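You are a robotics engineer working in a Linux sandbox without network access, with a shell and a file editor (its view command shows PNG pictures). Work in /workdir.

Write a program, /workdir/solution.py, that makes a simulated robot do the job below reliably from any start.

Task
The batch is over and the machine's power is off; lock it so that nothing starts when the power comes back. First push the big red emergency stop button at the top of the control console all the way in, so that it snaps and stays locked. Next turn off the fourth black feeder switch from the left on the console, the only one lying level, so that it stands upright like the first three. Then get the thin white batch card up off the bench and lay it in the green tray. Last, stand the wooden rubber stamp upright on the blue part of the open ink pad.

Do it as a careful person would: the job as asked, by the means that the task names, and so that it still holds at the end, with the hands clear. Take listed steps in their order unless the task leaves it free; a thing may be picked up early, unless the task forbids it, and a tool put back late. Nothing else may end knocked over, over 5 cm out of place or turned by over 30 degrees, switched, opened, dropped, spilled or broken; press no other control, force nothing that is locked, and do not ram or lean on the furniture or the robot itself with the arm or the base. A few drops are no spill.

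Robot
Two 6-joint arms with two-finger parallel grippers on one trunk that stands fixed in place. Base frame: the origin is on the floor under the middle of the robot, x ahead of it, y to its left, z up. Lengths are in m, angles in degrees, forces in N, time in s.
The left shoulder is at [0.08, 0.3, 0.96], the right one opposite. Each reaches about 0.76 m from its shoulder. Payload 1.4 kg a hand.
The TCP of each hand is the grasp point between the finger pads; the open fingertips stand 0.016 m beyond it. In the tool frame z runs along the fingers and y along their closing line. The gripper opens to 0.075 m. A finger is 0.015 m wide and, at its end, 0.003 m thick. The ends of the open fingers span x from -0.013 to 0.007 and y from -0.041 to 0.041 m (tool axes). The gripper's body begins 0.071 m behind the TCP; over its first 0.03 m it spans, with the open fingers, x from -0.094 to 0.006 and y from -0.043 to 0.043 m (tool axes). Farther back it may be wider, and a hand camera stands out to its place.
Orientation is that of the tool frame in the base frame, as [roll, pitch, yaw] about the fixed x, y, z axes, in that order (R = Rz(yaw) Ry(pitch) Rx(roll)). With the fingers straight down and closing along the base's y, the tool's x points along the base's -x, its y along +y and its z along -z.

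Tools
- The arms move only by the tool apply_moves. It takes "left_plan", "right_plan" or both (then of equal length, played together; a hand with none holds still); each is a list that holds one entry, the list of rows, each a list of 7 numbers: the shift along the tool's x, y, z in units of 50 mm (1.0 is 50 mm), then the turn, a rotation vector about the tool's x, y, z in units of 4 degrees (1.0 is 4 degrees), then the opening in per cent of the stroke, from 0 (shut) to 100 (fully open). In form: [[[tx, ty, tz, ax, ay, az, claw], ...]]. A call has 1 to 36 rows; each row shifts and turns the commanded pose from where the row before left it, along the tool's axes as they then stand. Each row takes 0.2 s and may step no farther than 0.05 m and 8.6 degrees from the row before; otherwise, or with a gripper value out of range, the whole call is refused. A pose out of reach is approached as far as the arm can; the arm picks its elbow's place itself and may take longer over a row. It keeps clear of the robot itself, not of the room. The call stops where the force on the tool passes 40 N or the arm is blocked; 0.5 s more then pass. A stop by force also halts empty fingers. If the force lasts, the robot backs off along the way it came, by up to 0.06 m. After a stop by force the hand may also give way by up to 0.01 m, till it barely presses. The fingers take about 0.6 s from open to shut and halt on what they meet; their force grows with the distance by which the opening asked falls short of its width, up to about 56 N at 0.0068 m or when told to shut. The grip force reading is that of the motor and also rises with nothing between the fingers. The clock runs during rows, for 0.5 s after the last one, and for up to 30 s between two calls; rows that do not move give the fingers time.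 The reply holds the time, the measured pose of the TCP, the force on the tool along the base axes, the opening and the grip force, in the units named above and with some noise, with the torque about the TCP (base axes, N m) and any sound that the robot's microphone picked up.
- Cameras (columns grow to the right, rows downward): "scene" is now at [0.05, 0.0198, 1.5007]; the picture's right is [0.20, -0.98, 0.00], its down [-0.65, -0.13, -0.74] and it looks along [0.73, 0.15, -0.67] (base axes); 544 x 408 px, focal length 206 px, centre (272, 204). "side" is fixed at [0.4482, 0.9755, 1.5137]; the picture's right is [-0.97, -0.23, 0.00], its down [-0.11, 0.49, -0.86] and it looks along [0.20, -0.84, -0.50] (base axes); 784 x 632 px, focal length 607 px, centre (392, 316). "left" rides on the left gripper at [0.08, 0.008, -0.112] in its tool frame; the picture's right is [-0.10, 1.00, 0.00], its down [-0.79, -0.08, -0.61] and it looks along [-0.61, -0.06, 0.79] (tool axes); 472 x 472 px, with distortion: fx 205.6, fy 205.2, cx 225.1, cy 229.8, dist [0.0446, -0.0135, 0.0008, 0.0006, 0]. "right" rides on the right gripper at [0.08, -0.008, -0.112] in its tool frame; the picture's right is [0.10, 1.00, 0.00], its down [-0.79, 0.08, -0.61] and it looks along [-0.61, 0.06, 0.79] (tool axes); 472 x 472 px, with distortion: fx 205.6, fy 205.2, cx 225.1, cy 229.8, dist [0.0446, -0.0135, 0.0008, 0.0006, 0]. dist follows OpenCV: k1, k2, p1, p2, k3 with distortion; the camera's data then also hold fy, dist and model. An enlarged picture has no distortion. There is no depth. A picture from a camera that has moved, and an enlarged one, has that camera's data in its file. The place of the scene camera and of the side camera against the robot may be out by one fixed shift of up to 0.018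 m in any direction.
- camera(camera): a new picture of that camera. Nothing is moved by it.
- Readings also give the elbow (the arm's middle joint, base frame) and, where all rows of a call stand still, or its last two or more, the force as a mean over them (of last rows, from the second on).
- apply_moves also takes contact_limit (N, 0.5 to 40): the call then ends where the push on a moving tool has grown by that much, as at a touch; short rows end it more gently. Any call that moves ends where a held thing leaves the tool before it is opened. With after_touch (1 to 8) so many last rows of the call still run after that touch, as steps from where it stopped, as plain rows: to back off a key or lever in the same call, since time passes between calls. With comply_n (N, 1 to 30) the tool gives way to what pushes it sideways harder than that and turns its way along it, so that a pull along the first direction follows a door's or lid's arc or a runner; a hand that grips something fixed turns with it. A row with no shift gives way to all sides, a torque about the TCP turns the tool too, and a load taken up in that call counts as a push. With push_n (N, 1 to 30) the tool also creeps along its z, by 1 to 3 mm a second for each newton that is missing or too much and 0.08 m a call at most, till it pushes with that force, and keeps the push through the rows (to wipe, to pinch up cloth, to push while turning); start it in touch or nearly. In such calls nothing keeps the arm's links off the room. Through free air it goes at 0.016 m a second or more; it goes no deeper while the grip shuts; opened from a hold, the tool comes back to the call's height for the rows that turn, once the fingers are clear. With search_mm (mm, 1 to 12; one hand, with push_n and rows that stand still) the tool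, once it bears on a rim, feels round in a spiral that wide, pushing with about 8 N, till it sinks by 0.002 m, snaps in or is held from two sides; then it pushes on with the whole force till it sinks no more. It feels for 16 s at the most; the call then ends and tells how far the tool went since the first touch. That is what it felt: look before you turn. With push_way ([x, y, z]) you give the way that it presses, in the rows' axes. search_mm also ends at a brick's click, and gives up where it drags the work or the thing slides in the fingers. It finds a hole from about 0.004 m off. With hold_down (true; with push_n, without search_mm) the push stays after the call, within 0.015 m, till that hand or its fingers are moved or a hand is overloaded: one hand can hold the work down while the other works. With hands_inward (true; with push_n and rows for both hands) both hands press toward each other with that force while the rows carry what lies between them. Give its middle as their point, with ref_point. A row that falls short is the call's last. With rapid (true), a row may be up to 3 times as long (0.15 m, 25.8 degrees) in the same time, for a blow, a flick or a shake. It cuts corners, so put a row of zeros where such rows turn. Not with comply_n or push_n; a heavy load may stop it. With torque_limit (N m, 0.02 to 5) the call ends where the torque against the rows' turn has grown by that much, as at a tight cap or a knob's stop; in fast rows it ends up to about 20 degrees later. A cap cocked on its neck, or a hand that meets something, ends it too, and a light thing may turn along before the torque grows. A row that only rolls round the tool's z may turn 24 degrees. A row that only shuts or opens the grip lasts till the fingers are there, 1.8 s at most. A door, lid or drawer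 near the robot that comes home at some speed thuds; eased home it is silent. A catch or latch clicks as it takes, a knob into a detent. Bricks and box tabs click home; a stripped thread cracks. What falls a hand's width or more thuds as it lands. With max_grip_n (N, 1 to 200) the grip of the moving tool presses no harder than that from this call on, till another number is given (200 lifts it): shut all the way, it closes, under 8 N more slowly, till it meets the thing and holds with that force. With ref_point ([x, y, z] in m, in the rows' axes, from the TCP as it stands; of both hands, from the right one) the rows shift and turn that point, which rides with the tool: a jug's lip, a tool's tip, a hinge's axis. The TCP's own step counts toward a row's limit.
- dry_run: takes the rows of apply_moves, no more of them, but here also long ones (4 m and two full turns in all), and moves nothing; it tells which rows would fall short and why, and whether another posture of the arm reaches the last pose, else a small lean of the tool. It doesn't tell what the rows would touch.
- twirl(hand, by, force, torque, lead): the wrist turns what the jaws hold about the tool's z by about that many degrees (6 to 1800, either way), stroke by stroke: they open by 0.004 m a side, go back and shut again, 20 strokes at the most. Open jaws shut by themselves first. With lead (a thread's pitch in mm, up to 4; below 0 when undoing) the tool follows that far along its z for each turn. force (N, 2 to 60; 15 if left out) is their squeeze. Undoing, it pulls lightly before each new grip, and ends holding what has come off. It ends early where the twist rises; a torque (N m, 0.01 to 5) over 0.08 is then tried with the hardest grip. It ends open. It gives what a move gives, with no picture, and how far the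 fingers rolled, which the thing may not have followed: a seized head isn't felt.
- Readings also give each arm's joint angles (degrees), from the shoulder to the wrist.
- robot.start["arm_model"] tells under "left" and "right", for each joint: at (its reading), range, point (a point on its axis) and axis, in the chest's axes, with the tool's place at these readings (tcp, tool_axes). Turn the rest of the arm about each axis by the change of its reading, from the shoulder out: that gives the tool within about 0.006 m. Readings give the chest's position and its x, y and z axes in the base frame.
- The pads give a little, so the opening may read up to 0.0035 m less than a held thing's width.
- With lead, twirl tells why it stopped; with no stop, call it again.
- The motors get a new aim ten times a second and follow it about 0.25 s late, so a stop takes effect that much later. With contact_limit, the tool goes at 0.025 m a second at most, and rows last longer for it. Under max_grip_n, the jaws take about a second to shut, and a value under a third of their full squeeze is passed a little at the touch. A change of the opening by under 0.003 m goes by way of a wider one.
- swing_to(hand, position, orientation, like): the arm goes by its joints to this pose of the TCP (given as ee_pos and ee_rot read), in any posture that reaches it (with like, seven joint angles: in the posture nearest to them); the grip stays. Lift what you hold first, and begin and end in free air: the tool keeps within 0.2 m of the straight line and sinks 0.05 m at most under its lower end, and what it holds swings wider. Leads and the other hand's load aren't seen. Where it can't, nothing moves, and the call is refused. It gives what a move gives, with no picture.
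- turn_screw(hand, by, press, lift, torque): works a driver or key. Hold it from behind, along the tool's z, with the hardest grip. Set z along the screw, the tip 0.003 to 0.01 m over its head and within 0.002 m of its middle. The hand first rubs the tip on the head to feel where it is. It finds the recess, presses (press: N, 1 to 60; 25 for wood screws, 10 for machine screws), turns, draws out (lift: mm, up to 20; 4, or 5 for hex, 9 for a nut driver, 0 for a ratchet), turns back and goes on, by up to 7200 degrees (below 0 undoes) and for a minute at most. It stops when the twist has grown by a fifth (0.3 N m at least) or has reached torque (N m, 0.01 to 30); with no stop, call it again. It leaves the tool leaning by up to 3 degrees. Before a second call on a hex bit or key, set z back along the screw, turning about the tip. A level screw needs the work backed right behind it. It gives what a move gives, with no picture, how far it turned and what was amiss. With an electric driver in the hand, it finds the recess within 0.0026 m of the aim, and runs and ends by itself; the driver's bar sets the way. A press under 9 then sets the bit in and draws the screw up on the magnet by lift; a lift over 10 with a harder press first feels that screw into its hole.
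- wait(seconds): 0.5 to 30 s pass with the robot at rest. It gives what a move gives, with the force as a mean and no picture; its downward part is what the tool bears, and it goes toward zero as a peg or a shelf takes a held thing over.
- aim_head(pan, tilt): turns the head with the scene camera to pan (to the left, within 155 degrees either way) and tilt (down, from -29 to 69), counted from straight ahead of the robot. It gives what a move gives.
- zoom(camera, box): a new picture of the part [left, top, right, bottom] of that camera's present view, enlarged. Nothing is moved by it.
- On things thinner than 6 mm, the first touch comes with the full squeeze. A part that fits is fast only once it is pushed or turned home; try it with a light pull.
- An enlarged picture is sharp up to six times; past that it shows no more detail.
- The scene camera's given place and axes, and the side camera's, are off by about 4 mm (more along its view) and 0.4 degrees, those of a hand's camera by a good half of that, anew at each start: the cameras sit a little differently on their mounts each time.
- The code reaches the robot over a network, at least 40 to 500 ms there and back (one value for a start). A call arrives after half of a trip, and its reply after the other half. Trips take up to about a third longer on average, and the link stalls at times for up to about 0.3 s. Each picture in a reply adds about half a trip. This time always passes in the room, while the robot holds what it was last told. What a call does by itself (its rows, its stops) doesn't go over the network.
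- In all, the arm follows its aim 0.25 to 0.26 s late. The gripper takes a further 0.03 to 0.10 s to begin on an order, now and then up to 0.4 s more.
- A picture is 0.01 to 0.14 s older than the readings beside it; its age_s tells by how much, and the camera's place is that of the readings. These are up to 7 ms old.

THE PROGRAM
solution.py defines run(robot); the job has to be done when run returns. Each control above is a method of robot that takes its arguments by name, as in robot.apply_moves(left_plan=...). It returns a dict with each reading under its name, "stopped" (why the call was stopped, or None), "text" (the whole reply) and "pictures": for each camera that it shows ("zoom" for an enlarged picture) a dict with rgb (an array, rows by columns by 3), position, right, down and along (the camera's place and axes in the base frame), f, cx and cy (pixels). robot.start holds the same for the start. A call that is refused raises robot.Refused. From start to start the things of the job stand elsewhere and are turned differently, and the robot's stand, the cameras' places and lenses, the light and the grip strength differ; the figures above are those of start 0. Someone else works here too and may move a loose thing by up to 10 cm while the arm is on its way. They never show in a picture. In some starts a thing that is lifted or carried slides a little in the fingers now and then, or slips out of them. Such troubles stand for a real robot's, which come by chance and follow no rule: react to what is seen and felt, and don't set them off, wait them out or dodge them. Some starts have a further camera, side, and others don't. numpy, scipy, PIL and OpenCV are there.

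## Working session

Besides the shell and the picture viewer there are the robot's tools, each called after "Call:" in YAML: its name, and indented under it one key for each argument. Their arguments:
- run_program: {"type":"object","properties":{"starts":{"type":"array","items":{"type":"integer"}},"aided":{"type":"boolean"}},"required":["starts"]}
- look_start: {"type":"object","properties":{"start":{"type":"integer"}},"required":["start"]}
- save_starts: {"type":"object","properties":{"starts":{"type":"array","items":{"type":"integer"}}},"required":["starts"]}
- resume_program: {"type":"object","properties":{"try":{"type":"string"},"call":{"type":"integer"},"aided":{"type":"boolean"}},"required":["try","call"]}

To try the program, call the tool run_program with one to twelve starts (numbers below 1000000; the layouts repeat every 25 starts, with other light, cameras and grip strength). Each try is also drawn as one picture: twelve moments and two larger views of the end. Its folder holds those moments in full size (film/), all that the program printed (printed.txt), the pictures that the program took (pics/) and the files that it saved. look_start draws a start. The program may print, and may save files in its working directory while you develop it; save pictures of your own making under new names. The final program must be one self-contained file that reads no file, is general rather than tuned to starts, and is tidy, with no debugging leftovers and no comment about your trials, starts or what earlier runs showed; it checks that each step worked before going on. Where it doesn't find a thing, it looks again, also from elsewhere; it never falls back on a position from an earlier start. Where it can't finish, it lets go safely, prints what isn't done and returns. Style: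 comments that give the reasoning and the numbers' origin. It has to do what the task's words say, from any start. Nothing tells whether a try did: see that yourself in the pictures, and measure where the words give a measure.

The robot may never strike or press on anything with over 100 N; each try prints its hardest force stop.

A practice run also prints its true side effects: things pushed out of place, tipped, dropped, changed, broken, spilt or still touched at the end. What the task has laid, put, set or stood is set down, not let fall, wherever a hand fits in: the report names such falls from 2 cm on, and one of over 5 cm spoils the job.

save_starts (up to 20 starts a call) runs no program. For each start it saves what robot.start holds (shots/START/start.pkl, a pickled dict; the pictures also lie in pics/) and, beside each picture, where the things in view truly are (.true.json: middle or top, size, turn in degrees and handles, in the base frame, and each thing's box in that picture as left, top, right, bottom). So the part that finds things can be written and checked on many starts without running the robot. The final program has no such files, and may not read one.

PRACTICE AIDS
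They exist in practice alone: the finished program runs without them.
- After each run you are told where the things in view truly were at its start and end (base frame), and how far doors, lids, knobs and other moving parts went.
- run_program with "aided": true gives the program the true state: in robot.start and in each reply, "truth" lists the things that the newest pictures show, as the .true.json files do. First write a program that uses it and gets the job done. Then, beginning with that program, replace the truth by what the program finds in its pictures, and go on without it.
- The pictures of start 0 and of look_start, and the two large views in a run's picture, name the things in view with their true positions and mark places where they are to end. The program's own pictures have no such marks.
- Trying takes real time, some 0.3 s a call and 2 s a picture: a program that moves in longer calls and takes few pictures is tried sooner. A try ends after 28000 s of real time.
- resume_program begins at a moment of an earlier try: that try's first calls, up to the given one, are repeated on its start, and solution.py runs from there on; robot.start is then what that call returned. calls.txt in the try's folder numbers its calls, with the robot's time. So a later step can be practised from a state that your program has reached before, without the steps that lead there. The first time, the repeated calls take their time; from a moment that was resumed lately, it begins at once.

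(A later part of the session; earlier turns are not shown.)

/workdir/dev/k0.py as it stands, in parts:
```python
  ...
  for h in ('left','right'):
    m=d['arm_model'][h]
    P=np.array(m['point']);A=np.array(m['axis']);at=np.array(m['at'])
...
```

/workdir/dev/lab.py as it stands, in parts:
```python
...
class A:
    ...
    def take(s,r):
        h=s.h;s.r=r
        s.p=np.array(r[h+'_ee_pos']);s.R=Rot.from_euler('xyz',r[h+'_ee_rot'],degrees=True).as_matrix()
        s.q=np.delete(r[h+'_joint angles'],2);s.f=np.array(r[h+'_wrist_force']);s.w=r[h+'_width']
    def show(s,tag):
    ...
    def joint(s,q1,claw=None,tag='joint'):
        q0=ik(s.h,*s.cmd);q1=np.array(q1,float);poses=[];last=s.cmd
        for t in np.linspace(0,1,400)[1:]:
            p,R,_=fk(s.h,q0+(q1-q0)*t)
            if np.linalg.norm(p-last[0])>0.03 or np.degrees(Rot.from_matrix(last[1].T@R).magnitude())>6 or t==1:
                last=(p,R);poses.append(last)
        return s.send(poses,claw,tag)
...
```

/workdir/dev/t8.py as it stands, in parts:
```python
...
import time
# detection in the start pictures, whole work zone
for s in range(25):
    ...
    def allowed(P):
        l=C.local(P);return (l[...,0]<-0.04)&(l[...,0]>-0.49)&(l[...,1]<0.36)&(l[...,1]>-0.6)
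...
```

```bash
mkdir -p /workdir/src; cd /workdir; cat > src/a_geometry.py <<'E'
"""Lock the console, lay the batch card in the tray and stand the stamp on the ink pad.

The head camera finds the console, which is fixed to the bench and so gives the bench's
height, level and front edge; then it finds the loose things. The arms lie up to 25 mm and
5 degrees from where they are read, mostly as steady offsets of the joints, so every look
through a hand camera also updates an estimate of these offsets. Each step is checked in a
new picture and tried again if it did not work.

Lengths are in m and angles in degrees. Sizes of things were measured in enlarged pictures.
"""
import itertools

import cv2
import numpy as np
from scipy import ndimage
from scipy.spatial.transform import Rotation

UP = np.array([0.0, 0.0, 1.0])


class Trouble(Exception):
    """An attempt went wrong; the step may be tried again."""


# ---------------------------------------------------------------------------- geometry

def turn_about(axis, degrees):
    """Rotation matrix about axis 0, 1 or 2; a stack of them for an array of angles."""
    angle = np.radians(degrees)
    i, j = (axis + 1) % 3, (axis + 2) % 3
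    m = np.zeros(np.shape(angle) + (3, 3))
    m[..., axis, axis] = 1
    m[..., i, i] = m[..., j, j] = np.cos(angle)
    m[..., j, i] = np.sin(angle)
    m[..., i, j] = -np.sin(angle)
    return m


def rx(degrees):
    return turn_about(0, degrees)


def ry(degrees):
    return turn_about(1, degrees)


def rz(degrees):
    return turn_about(2, degrees)


def wrap(degrees, period=360.0):
    return (degrees + period / 2) % period - period / 2


def heading(vector):
    return np.degrees(np.arctan2(vector[1], vector[0]))


def box(xs, ys, zs):
    return np.array(list(itertools.product(xs, ys, zs)), float)


class Pose:
    """A frame with origin p and axes R (columns). Calling it maps local points outward."""

    def __init__(self, p, R=np.eye(3)):
        self.p, self.R = np.asarray(p, float), np.asarray(R, float)

    def __call__(self, local):
        return self.p + np.asarray(local, float) @ self.R.T

    def __mul__(self, other):
        return Pose(self(other.p), self.R @ other.R)

    def inverse(self):
        return Pose(-self.R.T @ self.p, self.R.T)

    def local(self, points):
        return (np.asarray(points, float) - self.p) @ self.R

    def shifted(self, by):
        return Pose(self.p + by, self.R)

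    def nudged(self, step):
        """Moved by a shift and a rotation vector (radians), both along the outer axes."""
        return Pose(self.p + step[:3], Rotation.from_rotvec(step[3:]).as_matrix() @ self.R)

    def minus(self, start):
        """The step that nudges start onto this pose."""
        turn = Rotation.from_matrix(self.R @ start.R.T).as_rotvec()
        return np.concatenate([self.p - start.p, turn])

    def gap(self, other):
        """Distance and angle to another pose."""
        step = self.minus(other)
        return np.linalg.norm(step[:3]), np.degrees(np.linalg.norm(step[3:]))

    @property
    def yaw(self):
        return heading(self.R[:, 0])


def between(start, end, step, turn):
    """Poses along the straight way from start to end, at most step and turn apart."""
    distance, angle = end.gap(start)
    count = int(max(1, np.ceil(distance / step), np.ceil(angle / turn)))
    whole = end.minus(start)
    return [start.nudged(whole * k / count) for k in range(1, count + 1)]


def spread(shift, turn):
    """Six standard deviations from those of a shift (m) and a turn (degrees)."""
    return np.concatenate([np.broadcast_to(shift, 3), np.radians(np.broadcast_to(turn, 3))])


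E
cat > src/b_vision.py <<'E'
# ---------------------------------------------------------------------------- pictures

# For each colour: how far it leads the other channels, and that lead (as a part of the
# brightness) on grey surroundings and at the least on the thing itself.
COLOURS = {
    "red": (lambda r, g, b: r - 1.25 * np.maximum(g, b), 0.0, 0.45),
    "yellow": (lambda r, g, b: np.minimum(r, g) - b - np.abs(r - g), 0.05, 0.4),
    "orange": (lambda r, g, b: r - b, 0.1, 0.65),
    "wood": (lambda r, g, b: r - b, 0.08, 0.42),
    "green": (lambda r, g, b: g - np.maximum(r, b), 0.06, 0.36),
    "blue": (lambda r, g, b: b - np.maximum(r, g), 0.06, 0.36),
}


class View:
    """A picture with its camera; hidden marks the pixels that the robot itself covers."""

    def __init__(self, picture):
        self.rgb = np.asarray(picture["rgb"])
        self.height, self.width = self.rgb.shape[:2]
        axes = np.array([picture[k] for k in ("right", "down", "along")], float).T
        self.pose = Pose(picture["position"], Rotation.from_matrix(axes).as_matrix())
        self.f = np.array([picture["f"], picture.get("fy", picture["f"])], float)
        self.centre = np.array([picture["cx"], picture["cy"]], float) - 0.5
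        self.dist = np.asarray(picture.get("dist", np.zeros(5)), float)
        self.hidden = np.zeros((self.height, self.width), bool)
        self.tint = None
        self.maps = {}

    def distort(self, xy):
        k1, k2, p1, p2, k3 = self.dist
        x, y = xy[..., 0], xy[..., 1]
        r2 = np.minimum(x * x + y * y, 3.0)  # the polynomial folds back beyond the corners
        k = 1 + r2 * (k1 + r2 * (k2 + r2 * k3))
        return np.stack([x * k + 2 * p1 * x * y + p2 * (r2 + 2 * x * x),
                         y * k + 2 * p2 * x * y + p1 * (r2 + 2 * y * y)], -1)

    def project(self, points):
        c = self.pose.local(points)
        xy = np.clip(c[..., :2] / np.maximum(c[..., 2:], 1e-4), -8, 8)
        return self.distort(xy) * self.f + self.centre

    def ray(self, pixels):
        xy = seen = (np.asarray(pixels, float) - self.centre) / self.f
        for _ in range(6):
            xy = xy + seen - self.distort(xy)
        return np.concatenate([xy, np.ones_like(xy[..., :1])], -1) @ self.pose.R.T

    def shows(self, pixels):
        u, v = np.round(np.moveaxis(pixels, -1, 0)).astype(int)
        inside = (u >= 0) & (v >= 0) & (u < self.width) & (v < self.height)
        return inside & ~self.hidden[np.clip(v, 0, self.height - 1), np.clip(u, 0, self.width - 1)]

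    def hide(self, points):
        """Mask out a convex body."""
        if self.pose.local(points)[:, 2].max() > 0:
            mask = np.zeros(self.hidden.shape, np.uint8)
            hull = cv2.convexHull(np.round(self.project(points)).astype(np.int32))
            self.hidden |= cv2.fillConvexPoly(mask, hull, 1) > 0

    def balanced(self):
        """The picture scaled so that the grey bench and panel are (1, 1, 1) in any light."""
        if "balanced" not in self.maps:
            image = cv2.GaussianBlur(self.rgb.astype(np.float32) / 255, (0, 0), 0.7)
            top, low = image.max(2), image.min(2)
            grey = (top - low < 0.25 * top) & (top > 0.2) & ~self.hidden
            tint = np.median(image[grey], 0) if grey.sum() > 500 else np.full(3, 0.8)
            self.maps["balanced"] = image / tint.astype(np.float32)
        return self.maps["balanced"]

    def share(self, colour):
        """A map that is about 1 higher on that colour than beside it."""
        if colour not in self.maps:
            image = self.balanced()
            top = image.max(2)
            if colour == "pale":  # the card is only 5 to 20 % brighter than the bench
                level = 4 * np.log(image.mean(2) + 0.06)
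            elif colour == "ink":
                level = -2 * image.mean(2)
            elif colour == "dark":
                level = np.clip((0.85 - top) / 0.45, 0, 1.5)
            else:
                lead, none, full = COLOURS[colour]
                level = lead(*np.moveaxis(image, 2, 0)) / (top + 0.08)
                level = np.clip((level - none) / (full - none), 0, 1.5)
            self.maps[colour] = level.astype(np.float32)
        return self.maps[colour]

    def blobs(self, colour, least):
        """Centres of the patches of a colour that have at least so many pixels."""
        mask = (self.share(colour) > 0.6) & ~self.hidden
        _, _, stats, centres = cv2.connectedComponentsWithStats(mask.astype(np.uint8))
        return centres[1:][stats[1:, cv2.CC_STAT_AREA] >= least]


def sample(image, pixels):
    uv = np.asarray(pixels, np.float32)
    return cv2.remap(image, uv[..., 0], uv[..., 1], cv2.INTER_LINEAR,
                     borderMode=cv2.BORDER_REPLICATE)


def outline(view, pose, parts):
    """Points every 4 px round a thing's parts: part number, place on the thing, normal.

    A part is (colour, corners of a convex body, layer). Its rim does not count where it
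    runs through a part of the same or a higher layer.
    """
    hulls = {}
    for k, (_, points, _) in enumerate(parts):
        if view.pose.local(pose(points))[:, 2].min() > 0.02:
            uv = view.project(pose(points)).astype(np.float32)
            order = cv2.convexHull(uv, returnPoints=False)[:, 0]
            if len(order) > 2:
                order = np.append(order, order[0])
                hulls[k] = points[order], uv[order]
    found = [(np.zeros(0, int), np.zeros((0, 3)), np.zeros((0, 2)))]
    for k, (corners, uv) in hulls.items():
        sides = np.diff(uv.astype(float), axis=0)
        lengths = np.linalg.norm(sides, axis=1)
        ends = np.cumsum(lengths)
        count = int(np.clip(ends[-1] / 4, 10, 80))
        at = (np.arange(count) + 0.5) * ends[-1] / count
        i = np.searchsorted(ends, at)
        back = ((ends[i] - at) / lengths[i])[:, None]
        local = corners[i] * back + corners[i + 1] * (1 - back)
        pixels = view.project(pose(local))
        normals = sides[i, ::-1] * [1, -1] / lengths[i, None]
        normals *= np.sign(((pixels - uv.mean(0)) * normals).sum(1))[:, None]
        keep = view.shows(pixels)
        for j, (_, other) in hulls.items():
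            overlap = (other.max(0) > uv.min(0)).all() and (other.min(0) < uv.max(0)).all()
            if j != k and overlap and parts[j][2] >= parts[k][2]:
                keep &= [cv2.pointPolygonTest(other, tuple(p), True) < -1 for p in pixels]
        found.append((np.full(keep.sum(), k), local[keep], normals[keep]))
    return [np.concatenate(column) for column in zip(*found)]


def find_edges(view, colour, pixels, normals, reach):
    """How far along each normal (px) the colour ends; nan where no such edge is in reach."""
    steps = np.arange(-reach - 2, reach + 2.1, 0.5)
    lines = pixels[:, None] + steps[:, None] * normals[:, None]
    profile = sample(view.share(colour), lines)
    fall = -ndimage.gaussian_filter1d(profile, 2.0, axis=1, order=1, mode="nearest")
    before, inner, after = fall[:, :-2], fall[:, 1:-1], fall[:, 2:]
    # A full step falls by about 0.13 a sample; a fifth of that stands clear of the grain.
    peak = (inner > 0.025) & (inner >= before) & (inner > after)
    peak &= ndimage.minimum_filter1d(view.shows(lines), 9, axis=1)[:, 1:-1]
    i = np.argmax(peak * np.tanh(inner / 0.12) * np.exp(-0.5 * (steps[1:-1] / reach) ** 2), 1)
    a, b, c = (values[np.arange(len(i)), i] for values in (before, inner, after))
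    offset = steps[i + 1] + 0.25 * (a - c) / np.minimum(a - 2 * b + c, -1e-6)
    return np.where(peak.any(1), offset, np.nan)


class Fit:
    """A thing's pose, pulled from a guess onto its edges in a picture.

    agree is the part of the outline in view that found its edge within 1.5 px, count the
    number of those points, and information the inverse covariance that they give the pose.
    """

    def __init__(self, view, parts, guess, prior, sigma, reaches=(10, 7, 4, 3, 3)):
        self.view, self.pose = view, guess
        self.agree, self.count, self.information = 0.0, 0, np.zeros((6, 6))
        for reach in reaches:
            self.part, self.local, self.normals = outline(view, self.pose, parts)
            if len(self.part) < 12:
                self.agree, self.count = 0.0, 0
                return
            pixels = view.project(self.pose(self.local))
            colours = np.array([parts[k][0] for k in self.part])
            offset = np.zeros(len(pixels))
            for colour in set(colours):
                own = colours == colour
                offset[own] = find_edges(view, colour, pixels[own], self.normals[own], reach)
            found = np.isfinite(offset)
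            self.target = (pixels * self.normals).sum(1) + np.nan_to_num(offset)
            for tolerance in (reach / 2, reach / 3, reach / 4):
                miss = self.miss(self.pose)
                slope = np.array([self.miss(self.pose.nudged(step)) - miss
                                  for step in 1e-5 * np.eye(6)]).T / 1e-5
                # Neighbouring points share their errors, so each counts as good to 3 px.
                weight = found / (1 + (miss / tolerance) ** 2) / 3.0 ** 2
                self.information = slope.T @ (weight[:, None] * slope)
                pull = slope.T @ (weight * miss) + self.pose.minus(prior) / sigma ** 2
                step = np.linalg.solve(self.information + np.diag(sigma ** -2.0), pull)
                self.pose = self.pose.nudged(-step)
            self.close = found & (np.abs(self.miss(self.pose)) < 1.5)
            self.agree, self.count = self.close.mean(), self.close.sum()

    def miss(self, pose):
        return (self.view.project(pose(self.local)) * self.normals).sum(1) - self.target


E
cat > src/c_things.py <<'E'
# ---------------------------------------------------------------------------- the console
# Its frame starts on the panel, on the emergency stop's axis: x in, y left, z up.

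BENCH_Z, BENCH_FRONT, BENCH_LEFT = -0.295, -0.485, 0.36
CAP_FACE, CAP_TRAVEL = -0.042, 0.008
FEEDERS = [(0.295, -0.16), (0.229, -0.16), (0.163, -0.16), (0.097, -0.16)]  # from the left

# Patches of colour by which the console is first picked out.
MARKS = [("red", (-0.035, 0, 0)), ("yellow", (0, 0, 0)), ("blue", (-0.01, 0.295, -0.09)),
         ("green", (-0.01, 0.229, -0.09)), ("dark", (-0.01, 0.163, -0.09)),
         ("yellow", (-0.01, 0.031, -0.09)), ("dark", (-0.012, 0, -0.16)),
         ("orange", (-0.012, 0.16, -0.243)), ("red", (-0.012, 0.28, -0.243)),
         ("dark", (0, 0.21, 0.01))] + [("dark", (-0.012, y, z)) for y, z in FEEDERS]
MARK_POINTS = np.array([point for _, point in MARKS], float)


def ring(radius, heights):
    """Points round a cylinder about z."""
    a = np.linspace(0, 2 * np.pi, 24, endpoint=False)
    return np.array([(radius * np.cos(t), radius * np.sin(t), z) for z in heights for t in a])


def knob(y, z, radius, depths):
    return ring(radius, depths)[:, [2, 0, 1]] + [0, y, z]


def cap_part(pressed):
    dome = [knob(0, 0, 0.0203 * np.cos(a), [pressed - 0.033 + 0.0124 * np.sin(a)])
            for a in np.radians([-70, -45, -20, 0, 20, 45])]
    return "red", np.vstack(dome), 1


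def switch_parts(place, turn):
    """A feeder switch: a round foot and a bar that stands upright at turn 0."""
    bar = box((-0.024, -0.006), (-0.004, 0.004), (-0.0145, 0.0145)) @ rx(turn).T + [0, *place]
    return [("dark", knob(*place, 0.015, (-0.006, 0)), 0), ("dark", bar, 0)]


def console_parts(pressed, turn):
    parts = [cap_part(pressed), *switch_parts(FEEDERS[3], turn),
             ("dark", box((-0.003, 0), (0.106, 0.3145), (-0.0195, 0.0394)), 0),  # display
             ("yellow", knob(0, 0, 0.0338, [-0.001]), 0),
             ("orange", knob(0.16, -0.243, 0.021, (-0.006, 0)), 0),  # air valve and its bar
             ("orange", box((-0.0246, -0.006), (0.139, 0.181), (-0.247, -0.239)), 0)]
    for colour, y in (("blue", 0.295), ("green", 0.229), ("yellow", 0.031)):
        parts.append((colour, knob(y, -0.09, 0.0114, (-0.011, -0.0025)), 0))
    for place in FEEDERS[:3]:
        parts += switch_parts(place, 0)
    return parts


def best_by_marks(view, candidates, least):
    """The candidate console whose marks fall on the most patches, and about how many do."""
    blobs = {colour: view.blobs(colour, least) for colour, _ in MARKS}
    best = (0.0, None)
    for pose in candidates:
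        pixels = view.project(pose(MARK_POINTS))
        near = 0.012 * view.f[0] / np.linalg.norm(pose(MARK_POINTS) - view.pose.p, axis=1)
        score = sum(np.exp(-0.5 * (np.linalg.norm(blobs[colour] - at, axis=1).min() / r) ** 2)
                    for (colour, _), at, r in zip(MARKS, pixels, near) if len(blobs[colour]))
        if score > best[0]:
            best = (score, pose)
    return best


def consoles_anywhere(view):
    """Upright consoles within an arm's reach or so, with the stop on any red patch."""
    for ray in view.ray(view.blobs("red", 8)):
        for distance in np.arange(0.5, 1.3, 0.025):
            cap = view.pose.p + ray / np.linalg.norm(ray) * distance
            for yaw in heading(ray) + np.arange(-60, 61, 6):
                yield Pose(cap - rz(yaw) @ MARK_POINTS[0], rz(yaw))


def consoles_near(view, pose):
    """The console as a camera would see it that is off by up to 15 degrees and 8 %."""
    yield pose
    for (colour, _), point in zip(MARKS, pose(MARK_POINTS)):
        to_mark = point - view.pose.p
        for ray in view.ray(view.blobs(colour, 12)):
            swing = Rotation.align_vectors([ray], [to_mark])[0]
            if swing.magnitude() < np.radians(15):
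                for roll, farther in itertools.product((-5, 0, 5), (-0.08, 0, 0.08)):
                    spin = Rotation.from_rotvec(ray / np.linalg.norm(ray) * np.radians(roll))
                    turn = (spin * swing).as_matrix()
                    offset = pose.p - view.pose.p + farther * to_mark
                    yield Pose(view.pose.p + turn @ offset, turn @ pose.R)


# ---------------------------------------------------------------------------- loose things
# Their frames start on the bench under their middle (the pad's: under the blue part's),
# with x along the long side.

CARD = np.array([0.0635, 0.038])  # half sizes
TRAY, TRAY_HEIGHT, TRAY_FLOOR = np.array([0.0865, 0.057]), 0.04, 0.003
PAD, PAD_TOP = np.array([0.048, 0.029]), 0.014
BLOCK, KNOB_HEIGHT, KNOB_RADIUS = np.array([0.031, 0.016]), 0.0625, 0.0155


def slab(half, heights):
    return box((-half[0], half[0]), (-half[1], half[1]), heights)


def stamp_parts():
    block = np.vstack([slab(BLOCK - 0.002, (0.003, 0.018)), slab(BLOCK - [0, 0.002], (0.005, 0.016)),
                       slab(BLOCK - [0.002, 0], (0.005, 0.016))])
    waist = ring(0.007, [0.037])
    ball = [ring(KNOB_RADIUS * np.cos(a), [KNOB_HEIGHT + KNOB_RADIUS * np.sin(a)])
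            for a in np.radians([-20, 0, 15, 30, 45, 60, 78])]
    return [("wood", block, 0), ("wood", np.vstack(ball + [waist]), 0),
            ("wood", np.vstack([waist, ring(0.009, [0.018])]), 0)]


PARTS = {
    "card": [("pale", slab(CARD, [0.0005]), 0),
             ("ink", box((-0.044, 0.0115), (0.0155, 0.0272), [0.0005]), 1),  # its two words
             ("ink", box((0.0178, 0.044), (0.0155, 0.0272), [0.0005]), 1)],
    "tray": [("green", slab(TRAY, (0, TRAY_HEIGHT)), 0),
             ("green", slab(TRAY + [0, 0.006], (0.038, TRAY_HEIGHT)), 0)],  # with its lips
    "pad": [("blue", slab(PAD, [PAD_TOP]), 0)],
    "stamp": stamp_parts(),
}
# Cell size of the search, and the farthest that the thing's picture reaches from its foot.
SEARCH = {"card": (0.002, 0.085), "tray": (0.004, 0.17), "pad": (0.003, 0.08),
          "stamp": (0.002, 0.16)}


def stencil(view, pose, bodies, level, cells, step):
    """What convex bodies cover of a level plane, on a grid round the pose."""
    mask = np.zeros((2 * cells + 1,) * 2, np.uint8)
    for points in bodies:
        rays = pose(points) - view.pose.p
        flat = view.pose.p + rays * ((level - view.pose.p[2]) / np.minimum(rays[:, 2:], -1e-3))
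        grid = np.clip((flat - pose.p)[:, :2] / step + cells, -1000, 1000)
        hull = cv2.convexHull(np.round(grid * 16).astype(np.int32))
        cv2.fillConvexPoly(mask, hull, 255, cv2.LINE_AA, 4)
    return mask.astype(np.float32) / 255


def grown(mask, cells):
    return cv2.dilate(mask, cv2.getStructuringElement(cv2.MORPH_ELLIPSE, (2 * cells + 1,) * 2))


def mean_under(image, mask):
    return cv2.matchTemplate(image, mask, cv2.TM_CCORR) / max(mask.sum(), 1)


def search(view, kind, stances, radius, allowed):
    """Slide a thing's shape over the picture laid flat on the bench.

    stances are poses at one place, turned differently. Gives the best score (about 0.7
    for a thing in full view) and its pose, within radius of that place.
    """
    parts, (step, extent), centre = PARTS[kind], SEARCH[kind], stances[0].p
    cells = int(extent / step)
    ticks = step * np.arange(-cells - int(radius / step), cells + int(radius / step) + 1)
    places = centre + np.stack([*np.meshgrid(ticks, ticks), np.zeros((len(ticks),) * 2)], -1)
    pixels = view.project(places)
    seen = view.shows(pixels).astype(np.float32)
    places = places[cells:-cells, cells:-cells]
    barred = ~allowed(places)
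    if kind == "card":
        # In bright light the card's rim vanishes, so go by its print on clean paper.
        light = sample(view.balanced().min(2), pixels)
        paper = cv2.morphologyEx(light, cv2.MORPH_CLOSE, np.ones((9, 9), np.uint8))
        ink = np.clip((1 - light / (paper + 0.02)) / 0.3, 0, 1) * seen
        bench = np.median(paper[cells:-cells, cells:-cells][~barred]) if (~barred).any() else 1
        unclean = np.maximum(ink, np.clip((0.85 - paper / np.float32(bench)) / 0.2, 0, 1) * seen)
        shade = np.log(paper + 0.02)
    else:
        colour = sample(np.minimum(view.share(parts[0][0]), 1), pixels) * seen
    best = (-1.0, None)
    for stance in stances:
        whole = stencil(view, stance, [p for _, p, _ in parts], centre[2], cells, step)
        beyond = grown(whole, 3) - whole
        if kind == "card":
            words = stencil(view, stance, [p for _, p, _ in parts[1:]], centre[2], cells, step)
            blank = whole - np.minimum(whole, grown(words, 1))
            rim = mean_under(shade, whole * grown(1 - whole, 3)) - mean_under(shade, beyond)
            score = (1.3 * mean_under(ink, words) - 2.5 * mean_under(unclean, blank)
                     + np.clip(2 * rim, -0.1, 0.15) - 0.3 * mean_under(1 - seen, whole))
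        else:
            score = (mean_under(colour, whole) - mean_under(colour, beyond)
                     + 0.25 * mean_under(1 - seen, whole))
        score[barred] = -1
        i = np.unravel_index(np.argmax(score), score.shape)
        if score[i] > best[0]:
            best = (float(score[i]), Pose(places[i], stance.R))
    return best


E
cat > src/d_arm.py <<'E'
# ---------------------------------------------------------------------------- the arms
# Link lengths and ranges are those of robot.start["arm_model"], without its dummy joint.

SHOULDER, UPPER_ARM, WRIST_LINK = 0.02, 0.264, 0.074
FOREARM, HAND = np.array([-0.06, 0.0, 0.245]), np.array([0.044, 0.0, 0.1662])
LOWEST = np.array([-148.0, -88, 2, -88, 2, -118])
HIGHEST = np.array([173.0, 118, 175, 88, 178, 118])
STROKE, FINGERTIP = 0.075, np.array([-0.003, 0.0, 0.016])
# Friction leaves each joint this far behind its command, whichever way it last moved.
FRICTION_LAG = np.array([0.22, 0.65, 0.38, 0.28, 0.3, 0.26])
# Folded and swung outward: clear of the bench and out of the head camera's way.
PARKED = np.array([-95.0, -15, 105, 70, 90, 0])


def hand_balls(width, side):
    """Spheres (x, y, z, radius) round the hand in the tool frame; the fingertips come first."""
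    y = width / 2
    pairs = [(-0.003, y + 0.002, 0.008, 0.009), (-0.008, y + 0.004, -0.014, 0.014),
             (-0.012, y + 0.008, -0.04, 0.02), (-0.04, y + 0.006, -0.05, 0.018),
             (-0.014, y + 0.008, -0.066, 0.022), (-0.07, y + 0.004, -0.07, 0.022),
             (-0.018, 0.025, -0.086, 0.026), (-0.072, 0.025, -0.086, 0.026)]
    motors = [(-0.044, 0, -0.125, 0.036), (-0.044, 0, -0.166, 0.04)]
    camera = [(0.035, 0, -0.118, 0.014), (0.08, -0.008 * side, -0.112, 0.02)]
    return np.array([(x, s * y, z, r) for x, y, z, r in pairs for s in (1, -1)] + motors + camera)


def hand_shells(width):
    """Convex shells round fingers and body, close enough to mask them in the hand's picture."""
    y = width / 2
    finger = np.vstack([box((-0.014, 0.008), (y - 0.002, y + 0.005), [0.018]),
                        box((-0.07, 0.008), (y - 0.002, y + 0.028), (-0.052, -0.071))])
    return [finger, finger * [1, -1, 1], box((-0.094, 0.008), (-0.046, 0.046), (-0.068, -0.092)),
            box((-0.08, -0.005), (-0.032, 0.032), (-0.09, -0.15))]


class Arm:
    """One arm. Its poses and joints are the true ones, as far as its camera has shown them."""

    def __init__(self, robot, name):
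        self.robot, self.name = robot, name
        self.side = -1 if name == "left" else 1
        self.base = np.array([0.06, -0.3 * self.side, 0.96])
        # Unknown: six joint offsets (degrees), the arm's shift against the head camera's
        # world (up to 18 mm) and the hand camera's shift on its mount (about 2 mm).
        self.errors = np.zeros(12)
        self.doubt = np.diag(np.square([1, 2, 2.5, 3.5, 2.5, 2.5] + [0.008] * 3 + [0.002] * 3))
        self.read(robot.start)
        self.checked_at = self.joints
        self.aim, self.aim_known = self.reading, False  # the commanded pose
        self.droop, self.way = np.zeros(6), np.zeros(6)
        self.opening = self.width
        self.load = np.zeros((0, 4))  # spheres round what the hand holds

    # ---- kinematics

    def chain(self, q):
        """Elbow, wrist, wrist link's axes, hand's root, TCP and tool axes for joint angles q."""
        a, b, c, d, e, f = np.moveaxis(np.asarray(q, float), -1, 0)
        plane = rz(self.side * a)
        elbow = self.base + plane[..., 0] * SHOULDER + (plane @ ry(b))[..., 2] * UPPER_ARM
        wrist = elbow + plane @ ry(b + c) @ FOREARM
        link = plane @ ry(b + c + d)
        root = wrist + link[..., 2] * WRIST_LINK
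        axes = link @ rx(self.side * (e - 90)) @ rz(self.side * f)
        return elbow, wrist, link, root, root + axes @ HAND, axes

    def forward(self, q):
        return Pose(*self.chain(q)[-2:])

    def backward(self, pose):
        """The joint angles of a pose, or nan if it is too far; the elbow only bends one way."""
        root = pose(-HAND) - self.base
        azimuth = heading(root)
        axes = rz(-azimuth) @ pose.R
        pitch = wrap(np.degrees(np.arctan2(axes[0, 2], axes[2, 2])) - 120) + 120
        swing = -np.degrees(np.arcsin(np.clip(axes[1, 2], -1, 1)))
        roll = heading((rx(-swing) @ ry(-pitch) @ axes)[:, 0])
        out, _, up = [np.hypot(*root[:2]) - SHOULDER, 0, root[2]] - ry(pitch)[:, 2] * WRIST_LINK
        lower = np.linalg.norm(FOREARM)
        cosine = (out ** 2 + up ** 2 - UPPER_ARM ** 2 - lower ** 2) / (2 * UPPER_ARM * lower)
        if abs(cosine) > 1:
            return np.full(6, np.nan)
        bend = np.arccos(cosine)
        shoulder = np.degrees(np.arctan2(out, up)
                              - np.arctan2(lower * np.sin(bend), UPPER_ARM + lower * cosine))
        elbow = np.degrees(bend - np.arctan2(FOREARM[0], FOREARM[2]))
        return np.array([self.side * azimuth, shoulder, elbow, pitch - shoulder - elbow,
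                         90 + self.side * swing, self.side * roll])

    def solve(self, pose):
        return self.backward(pose.shifted(-self.errors[6:9]))

    def leeway(self, q):
        """Degrees left to the nearest joint limit; the elbow is straight at 14."""
        q = np.atleast_2d(q) - self.errors[:6]
        least = min((q - LOWEST).min(), (HIGHEST - q).min(), (q[:, 2].min() - 14) / 2)
        return least if np.isfinite(least) else -90.0

    @property
    def joints(self):
        return self.read_joints + self.errors[:6]

    @property
    def pose(self):
        return self.forward(self.joints).shifted(self.errors[6:9])

    def balls(self, q, width, load):
        """Centres (posture, sphere, xyz) and radii of spheres round hand, load and links."""
        elbow, wrist, link, root, tcp, axes = self.chain(np.atleast_2d(q))
        hand = np.vstack([hand_balls(width, self.side), load])
        links = [(root - 0.062 * link[..., 0], 0.04), (wrist, 0.045), (elbow, 0.05)]
        links += [(wrist + t * (elbow - wrist), 0.036) for t in (0.25, 0.5, 0.75)]
        links += [(self.base + t * (elbow - self.base), 0.04) for t in (0.3, 0.65)]
        centres = np.concatenate([tcp[:, None] + hand[:, :3] @ np.swapaxes(axes, 1, 2),
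                                  np.stack([centre for centre, _ in links], 1)], 1)
        return centres + self.errors[6:9], np.append(hand[:, 3], [r for _, r in links])

    # ---- calibration

    def camera_pose(self, mount, errors):
        tool = self.forward(self.read_joints + errors[:6]).shifted(errors[6:9])
        return tool * mount.shifted(errors[9:])

    def learn(self, fit, truly, sigma):
        """Kalman update of the errors from a thing seen at fit.pose that is truly elsewhere."""
        # Sag and play change with the posture: by about a degree a joint over a wide move.
        moved = np.abs(self.joints - self.checked_at).sum()
        self.doubt[:6, :6] += np.eye(6) * (0.02 + 0.004 * moved)
        seen = fit.view.pose.inverse() * fit.pose
        noise = np.linalg.inv(fit.information + np.diag(spread(1.0, 60) ** -2.0))
        noise += np.diag(sigma ** 2)
        change = np.zeros(12)
        for _ in range(3):
            here = self.camera_pose(fit.view.mount, self.errors + change) * seen
            slope = np.array([(self.camera_pose(fit.view.mount, self.errors + change + step)
                               * seen).minus(here) for step in 1e-5 * np.eye(12)]).T / 1e-5
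            gain = self.doubt @ slope.T @ np.linalg.inv(slope @ self.doubt @ slope.T + noise)
            change = gain @ (truly.minus(here) + slope @ change)
        self.errors = self.errors + change
        self.doubt -= gain @ slope @ self.doubt
        self.checked_at = self.joints
        fit.view.pose = self.camera_pose(fit.view.mount, self.errors)
        return fit.view.pose * seen

    def view(self, box=None):
        """A picture of the hand camera, or of a part of it enlarged."""
        view = View(picture(self.robot, self.name, box))
        view.mount = self.reading.inverse() * view.pose
        view.pose = self.camera_pose(view.mount, self.errors)
        tool = view.pose * view.mount.inverse()
        for shell in hand_shells(self.width):
            view.hide(tool(shell))
        return view

    # ---- motion

    def read(self, reply):
        self.reply = reply
        axes = Rotation.from_euler("xyz", reply[self.name + "_ee_rot"], degrees=True)
        self.reading = Pose(reply[self.name + "_ee_pos"], axes.as_matrix())
        self.read_joints = np.delete(reply[self.name + "_joint angles"], 2).astype(float)
        finer = self.backward(self.reading)  # the joints are only read to 0.1 degrees
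        if np.abs(finer - self.read_joints).max() < 0.3:
            self.read_joints = finer
        self.width = reply[self.name + "_width"]
        self.force = np.array(reply[self.name + "_wrist_force"], float)

    def send(self, aims, **options):
        """Command poses, one a row; gives the reason if the robot stopped on the way."""
        for first in range(0, len(aims), 36):
            rows = []
            for aim in aims[first:first + 36]:
                step = self.aim.inverse() * aim
                turn = Rotation.from_matrix(step.R).as_rotvec(degrees=True)
                rows.append([float(v) for v in (*step.p / 0.05, *turn / 4,
                                                np.clip(100 * self.opening / STROKE, 0, 100))])
                self.aim = aim
            self.read(self.robot.apply_moves(**{self.name + "_plan": [rows]}, **options))
            fell_short = any("out of reach" in key for key in self.reply)
            if self.reply["stopped"] or fell_short or "push_n" in options:
                # The robot has moved the command itself, to about where the hand stands.
                self.aim, self.aim_known = self.reading, False
                self.droop, self.way = np.zeros(6), np.zeros(6)
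            if self.reply["stopped"]:
                return self.reply["stopped"]
        return None

    def follow(self, path, free=True, **options):
        """Go through joint angles, commanding each joint ahead by its friction and droop."""
        start = last = self.read_joints
        aims, aim = [], self.aim
        for q in np.asarray(path) - self.errors[:6]:
            self.way = np.where(np.abs(q - last) > 0.08, np.sign(q - last), self.way)
            command = np.clip(q + self.droop + self.way * FRICTION_LAG, LOWEST + 1, HIGHEST - 1)
            aims += between(aim, self.forward(command), 0.045, 8)
            last, aim = q, aims[-1]
        stopped = self.send(aims, **options)
        if free and not stopped and self.way.any():
            lag = command - self.read_joints - self.way * FRICTION_LAG
            moved = np.abs(self.read_joints - start) > 0.15
            wanting = (last - self.read_joints) * self.way > 0
            self.droop = np.where(moved | wanting, np.clip(lag, -3, 3), self.droop)
        return stopped

    def line(self, goal, step=0.012, turn=4, start=None, **options):
        """Move straight to a pose, by at most step and turn in each row of 0.2 s."""
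        path = [self.solve(pose) for pose in between(start or self.pose, goal, step, turn)]
        if self.leeway(path) < 0:
            raise Trouble(f"the {self.name} arm cannot reach along that line")
        return self.follow(path, **options)

    def settle(self, goal, within=0.0015):
        for _ in range(4):
            distance, angle = goal.gap(self.pose)
            if distance < within and angle < 1:
                break
            self.line(goal)

    def grip(self, opening, **options):
        self.opening = opening
        return self.send([self.aim] * 3, **options)

    def renew_aim(self):
        """In free air, make the commanded pose known again by naming it outright."""
        if not self.aim_known:
            aim = self.forward(np.clip(self.read_joints, LOWEST + 1, HIGHEST - 1))
            angles = Rotation.from_matrix(aim.R).as_euler("xyz", degrees=True)
            try:
                self.read(self.robot.swing_to(hand=self.name, position=aim.p.tolist(),
                                              orientation=angles.tolist()))
            except self.robot.Refused:
                return
            self.aim, self.aim_known = aim, True
            self.droop = np.zeros(6)

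    def sweep(self, corners, speed=1.0):
        """Move by the joints through the given postures."""
        path = []
        for start, end in zip([self.joints] + corners, corners):
            fine = np.linspace(start, end, 40)
            tcp, axes = self.chain(fine)[-2:]
            turns = Rotation.from_matrix(axes[1:] @ np.swapaxes(axes[:-1], 1, 2)).magnitude()
            rows = max(np.linalg.norm(np.diff(tcp, axis=0), axis=1).max() / 0.03,
                       np.degrees(turns).max() / 6.5, np.abs(end - start).max() / 39 / 6)
            path += list(np.linspace(start, end, int(39 * rows / speed) + 2)[1:])
        stopped = self.follow(path)
        if stopped:
            raise Trouble(f"the {self.name} arm was stopped on its way: {stopped}")


def picture(robot, camera, box=None):
    if box is None:
        return robot.camera(camera=camera)["pictures"][camera]
    return robot.zoom(camera=camera, box=[int(v) for v in box])["pictures"]["zoom"]


E
```

```text
(no output)
```

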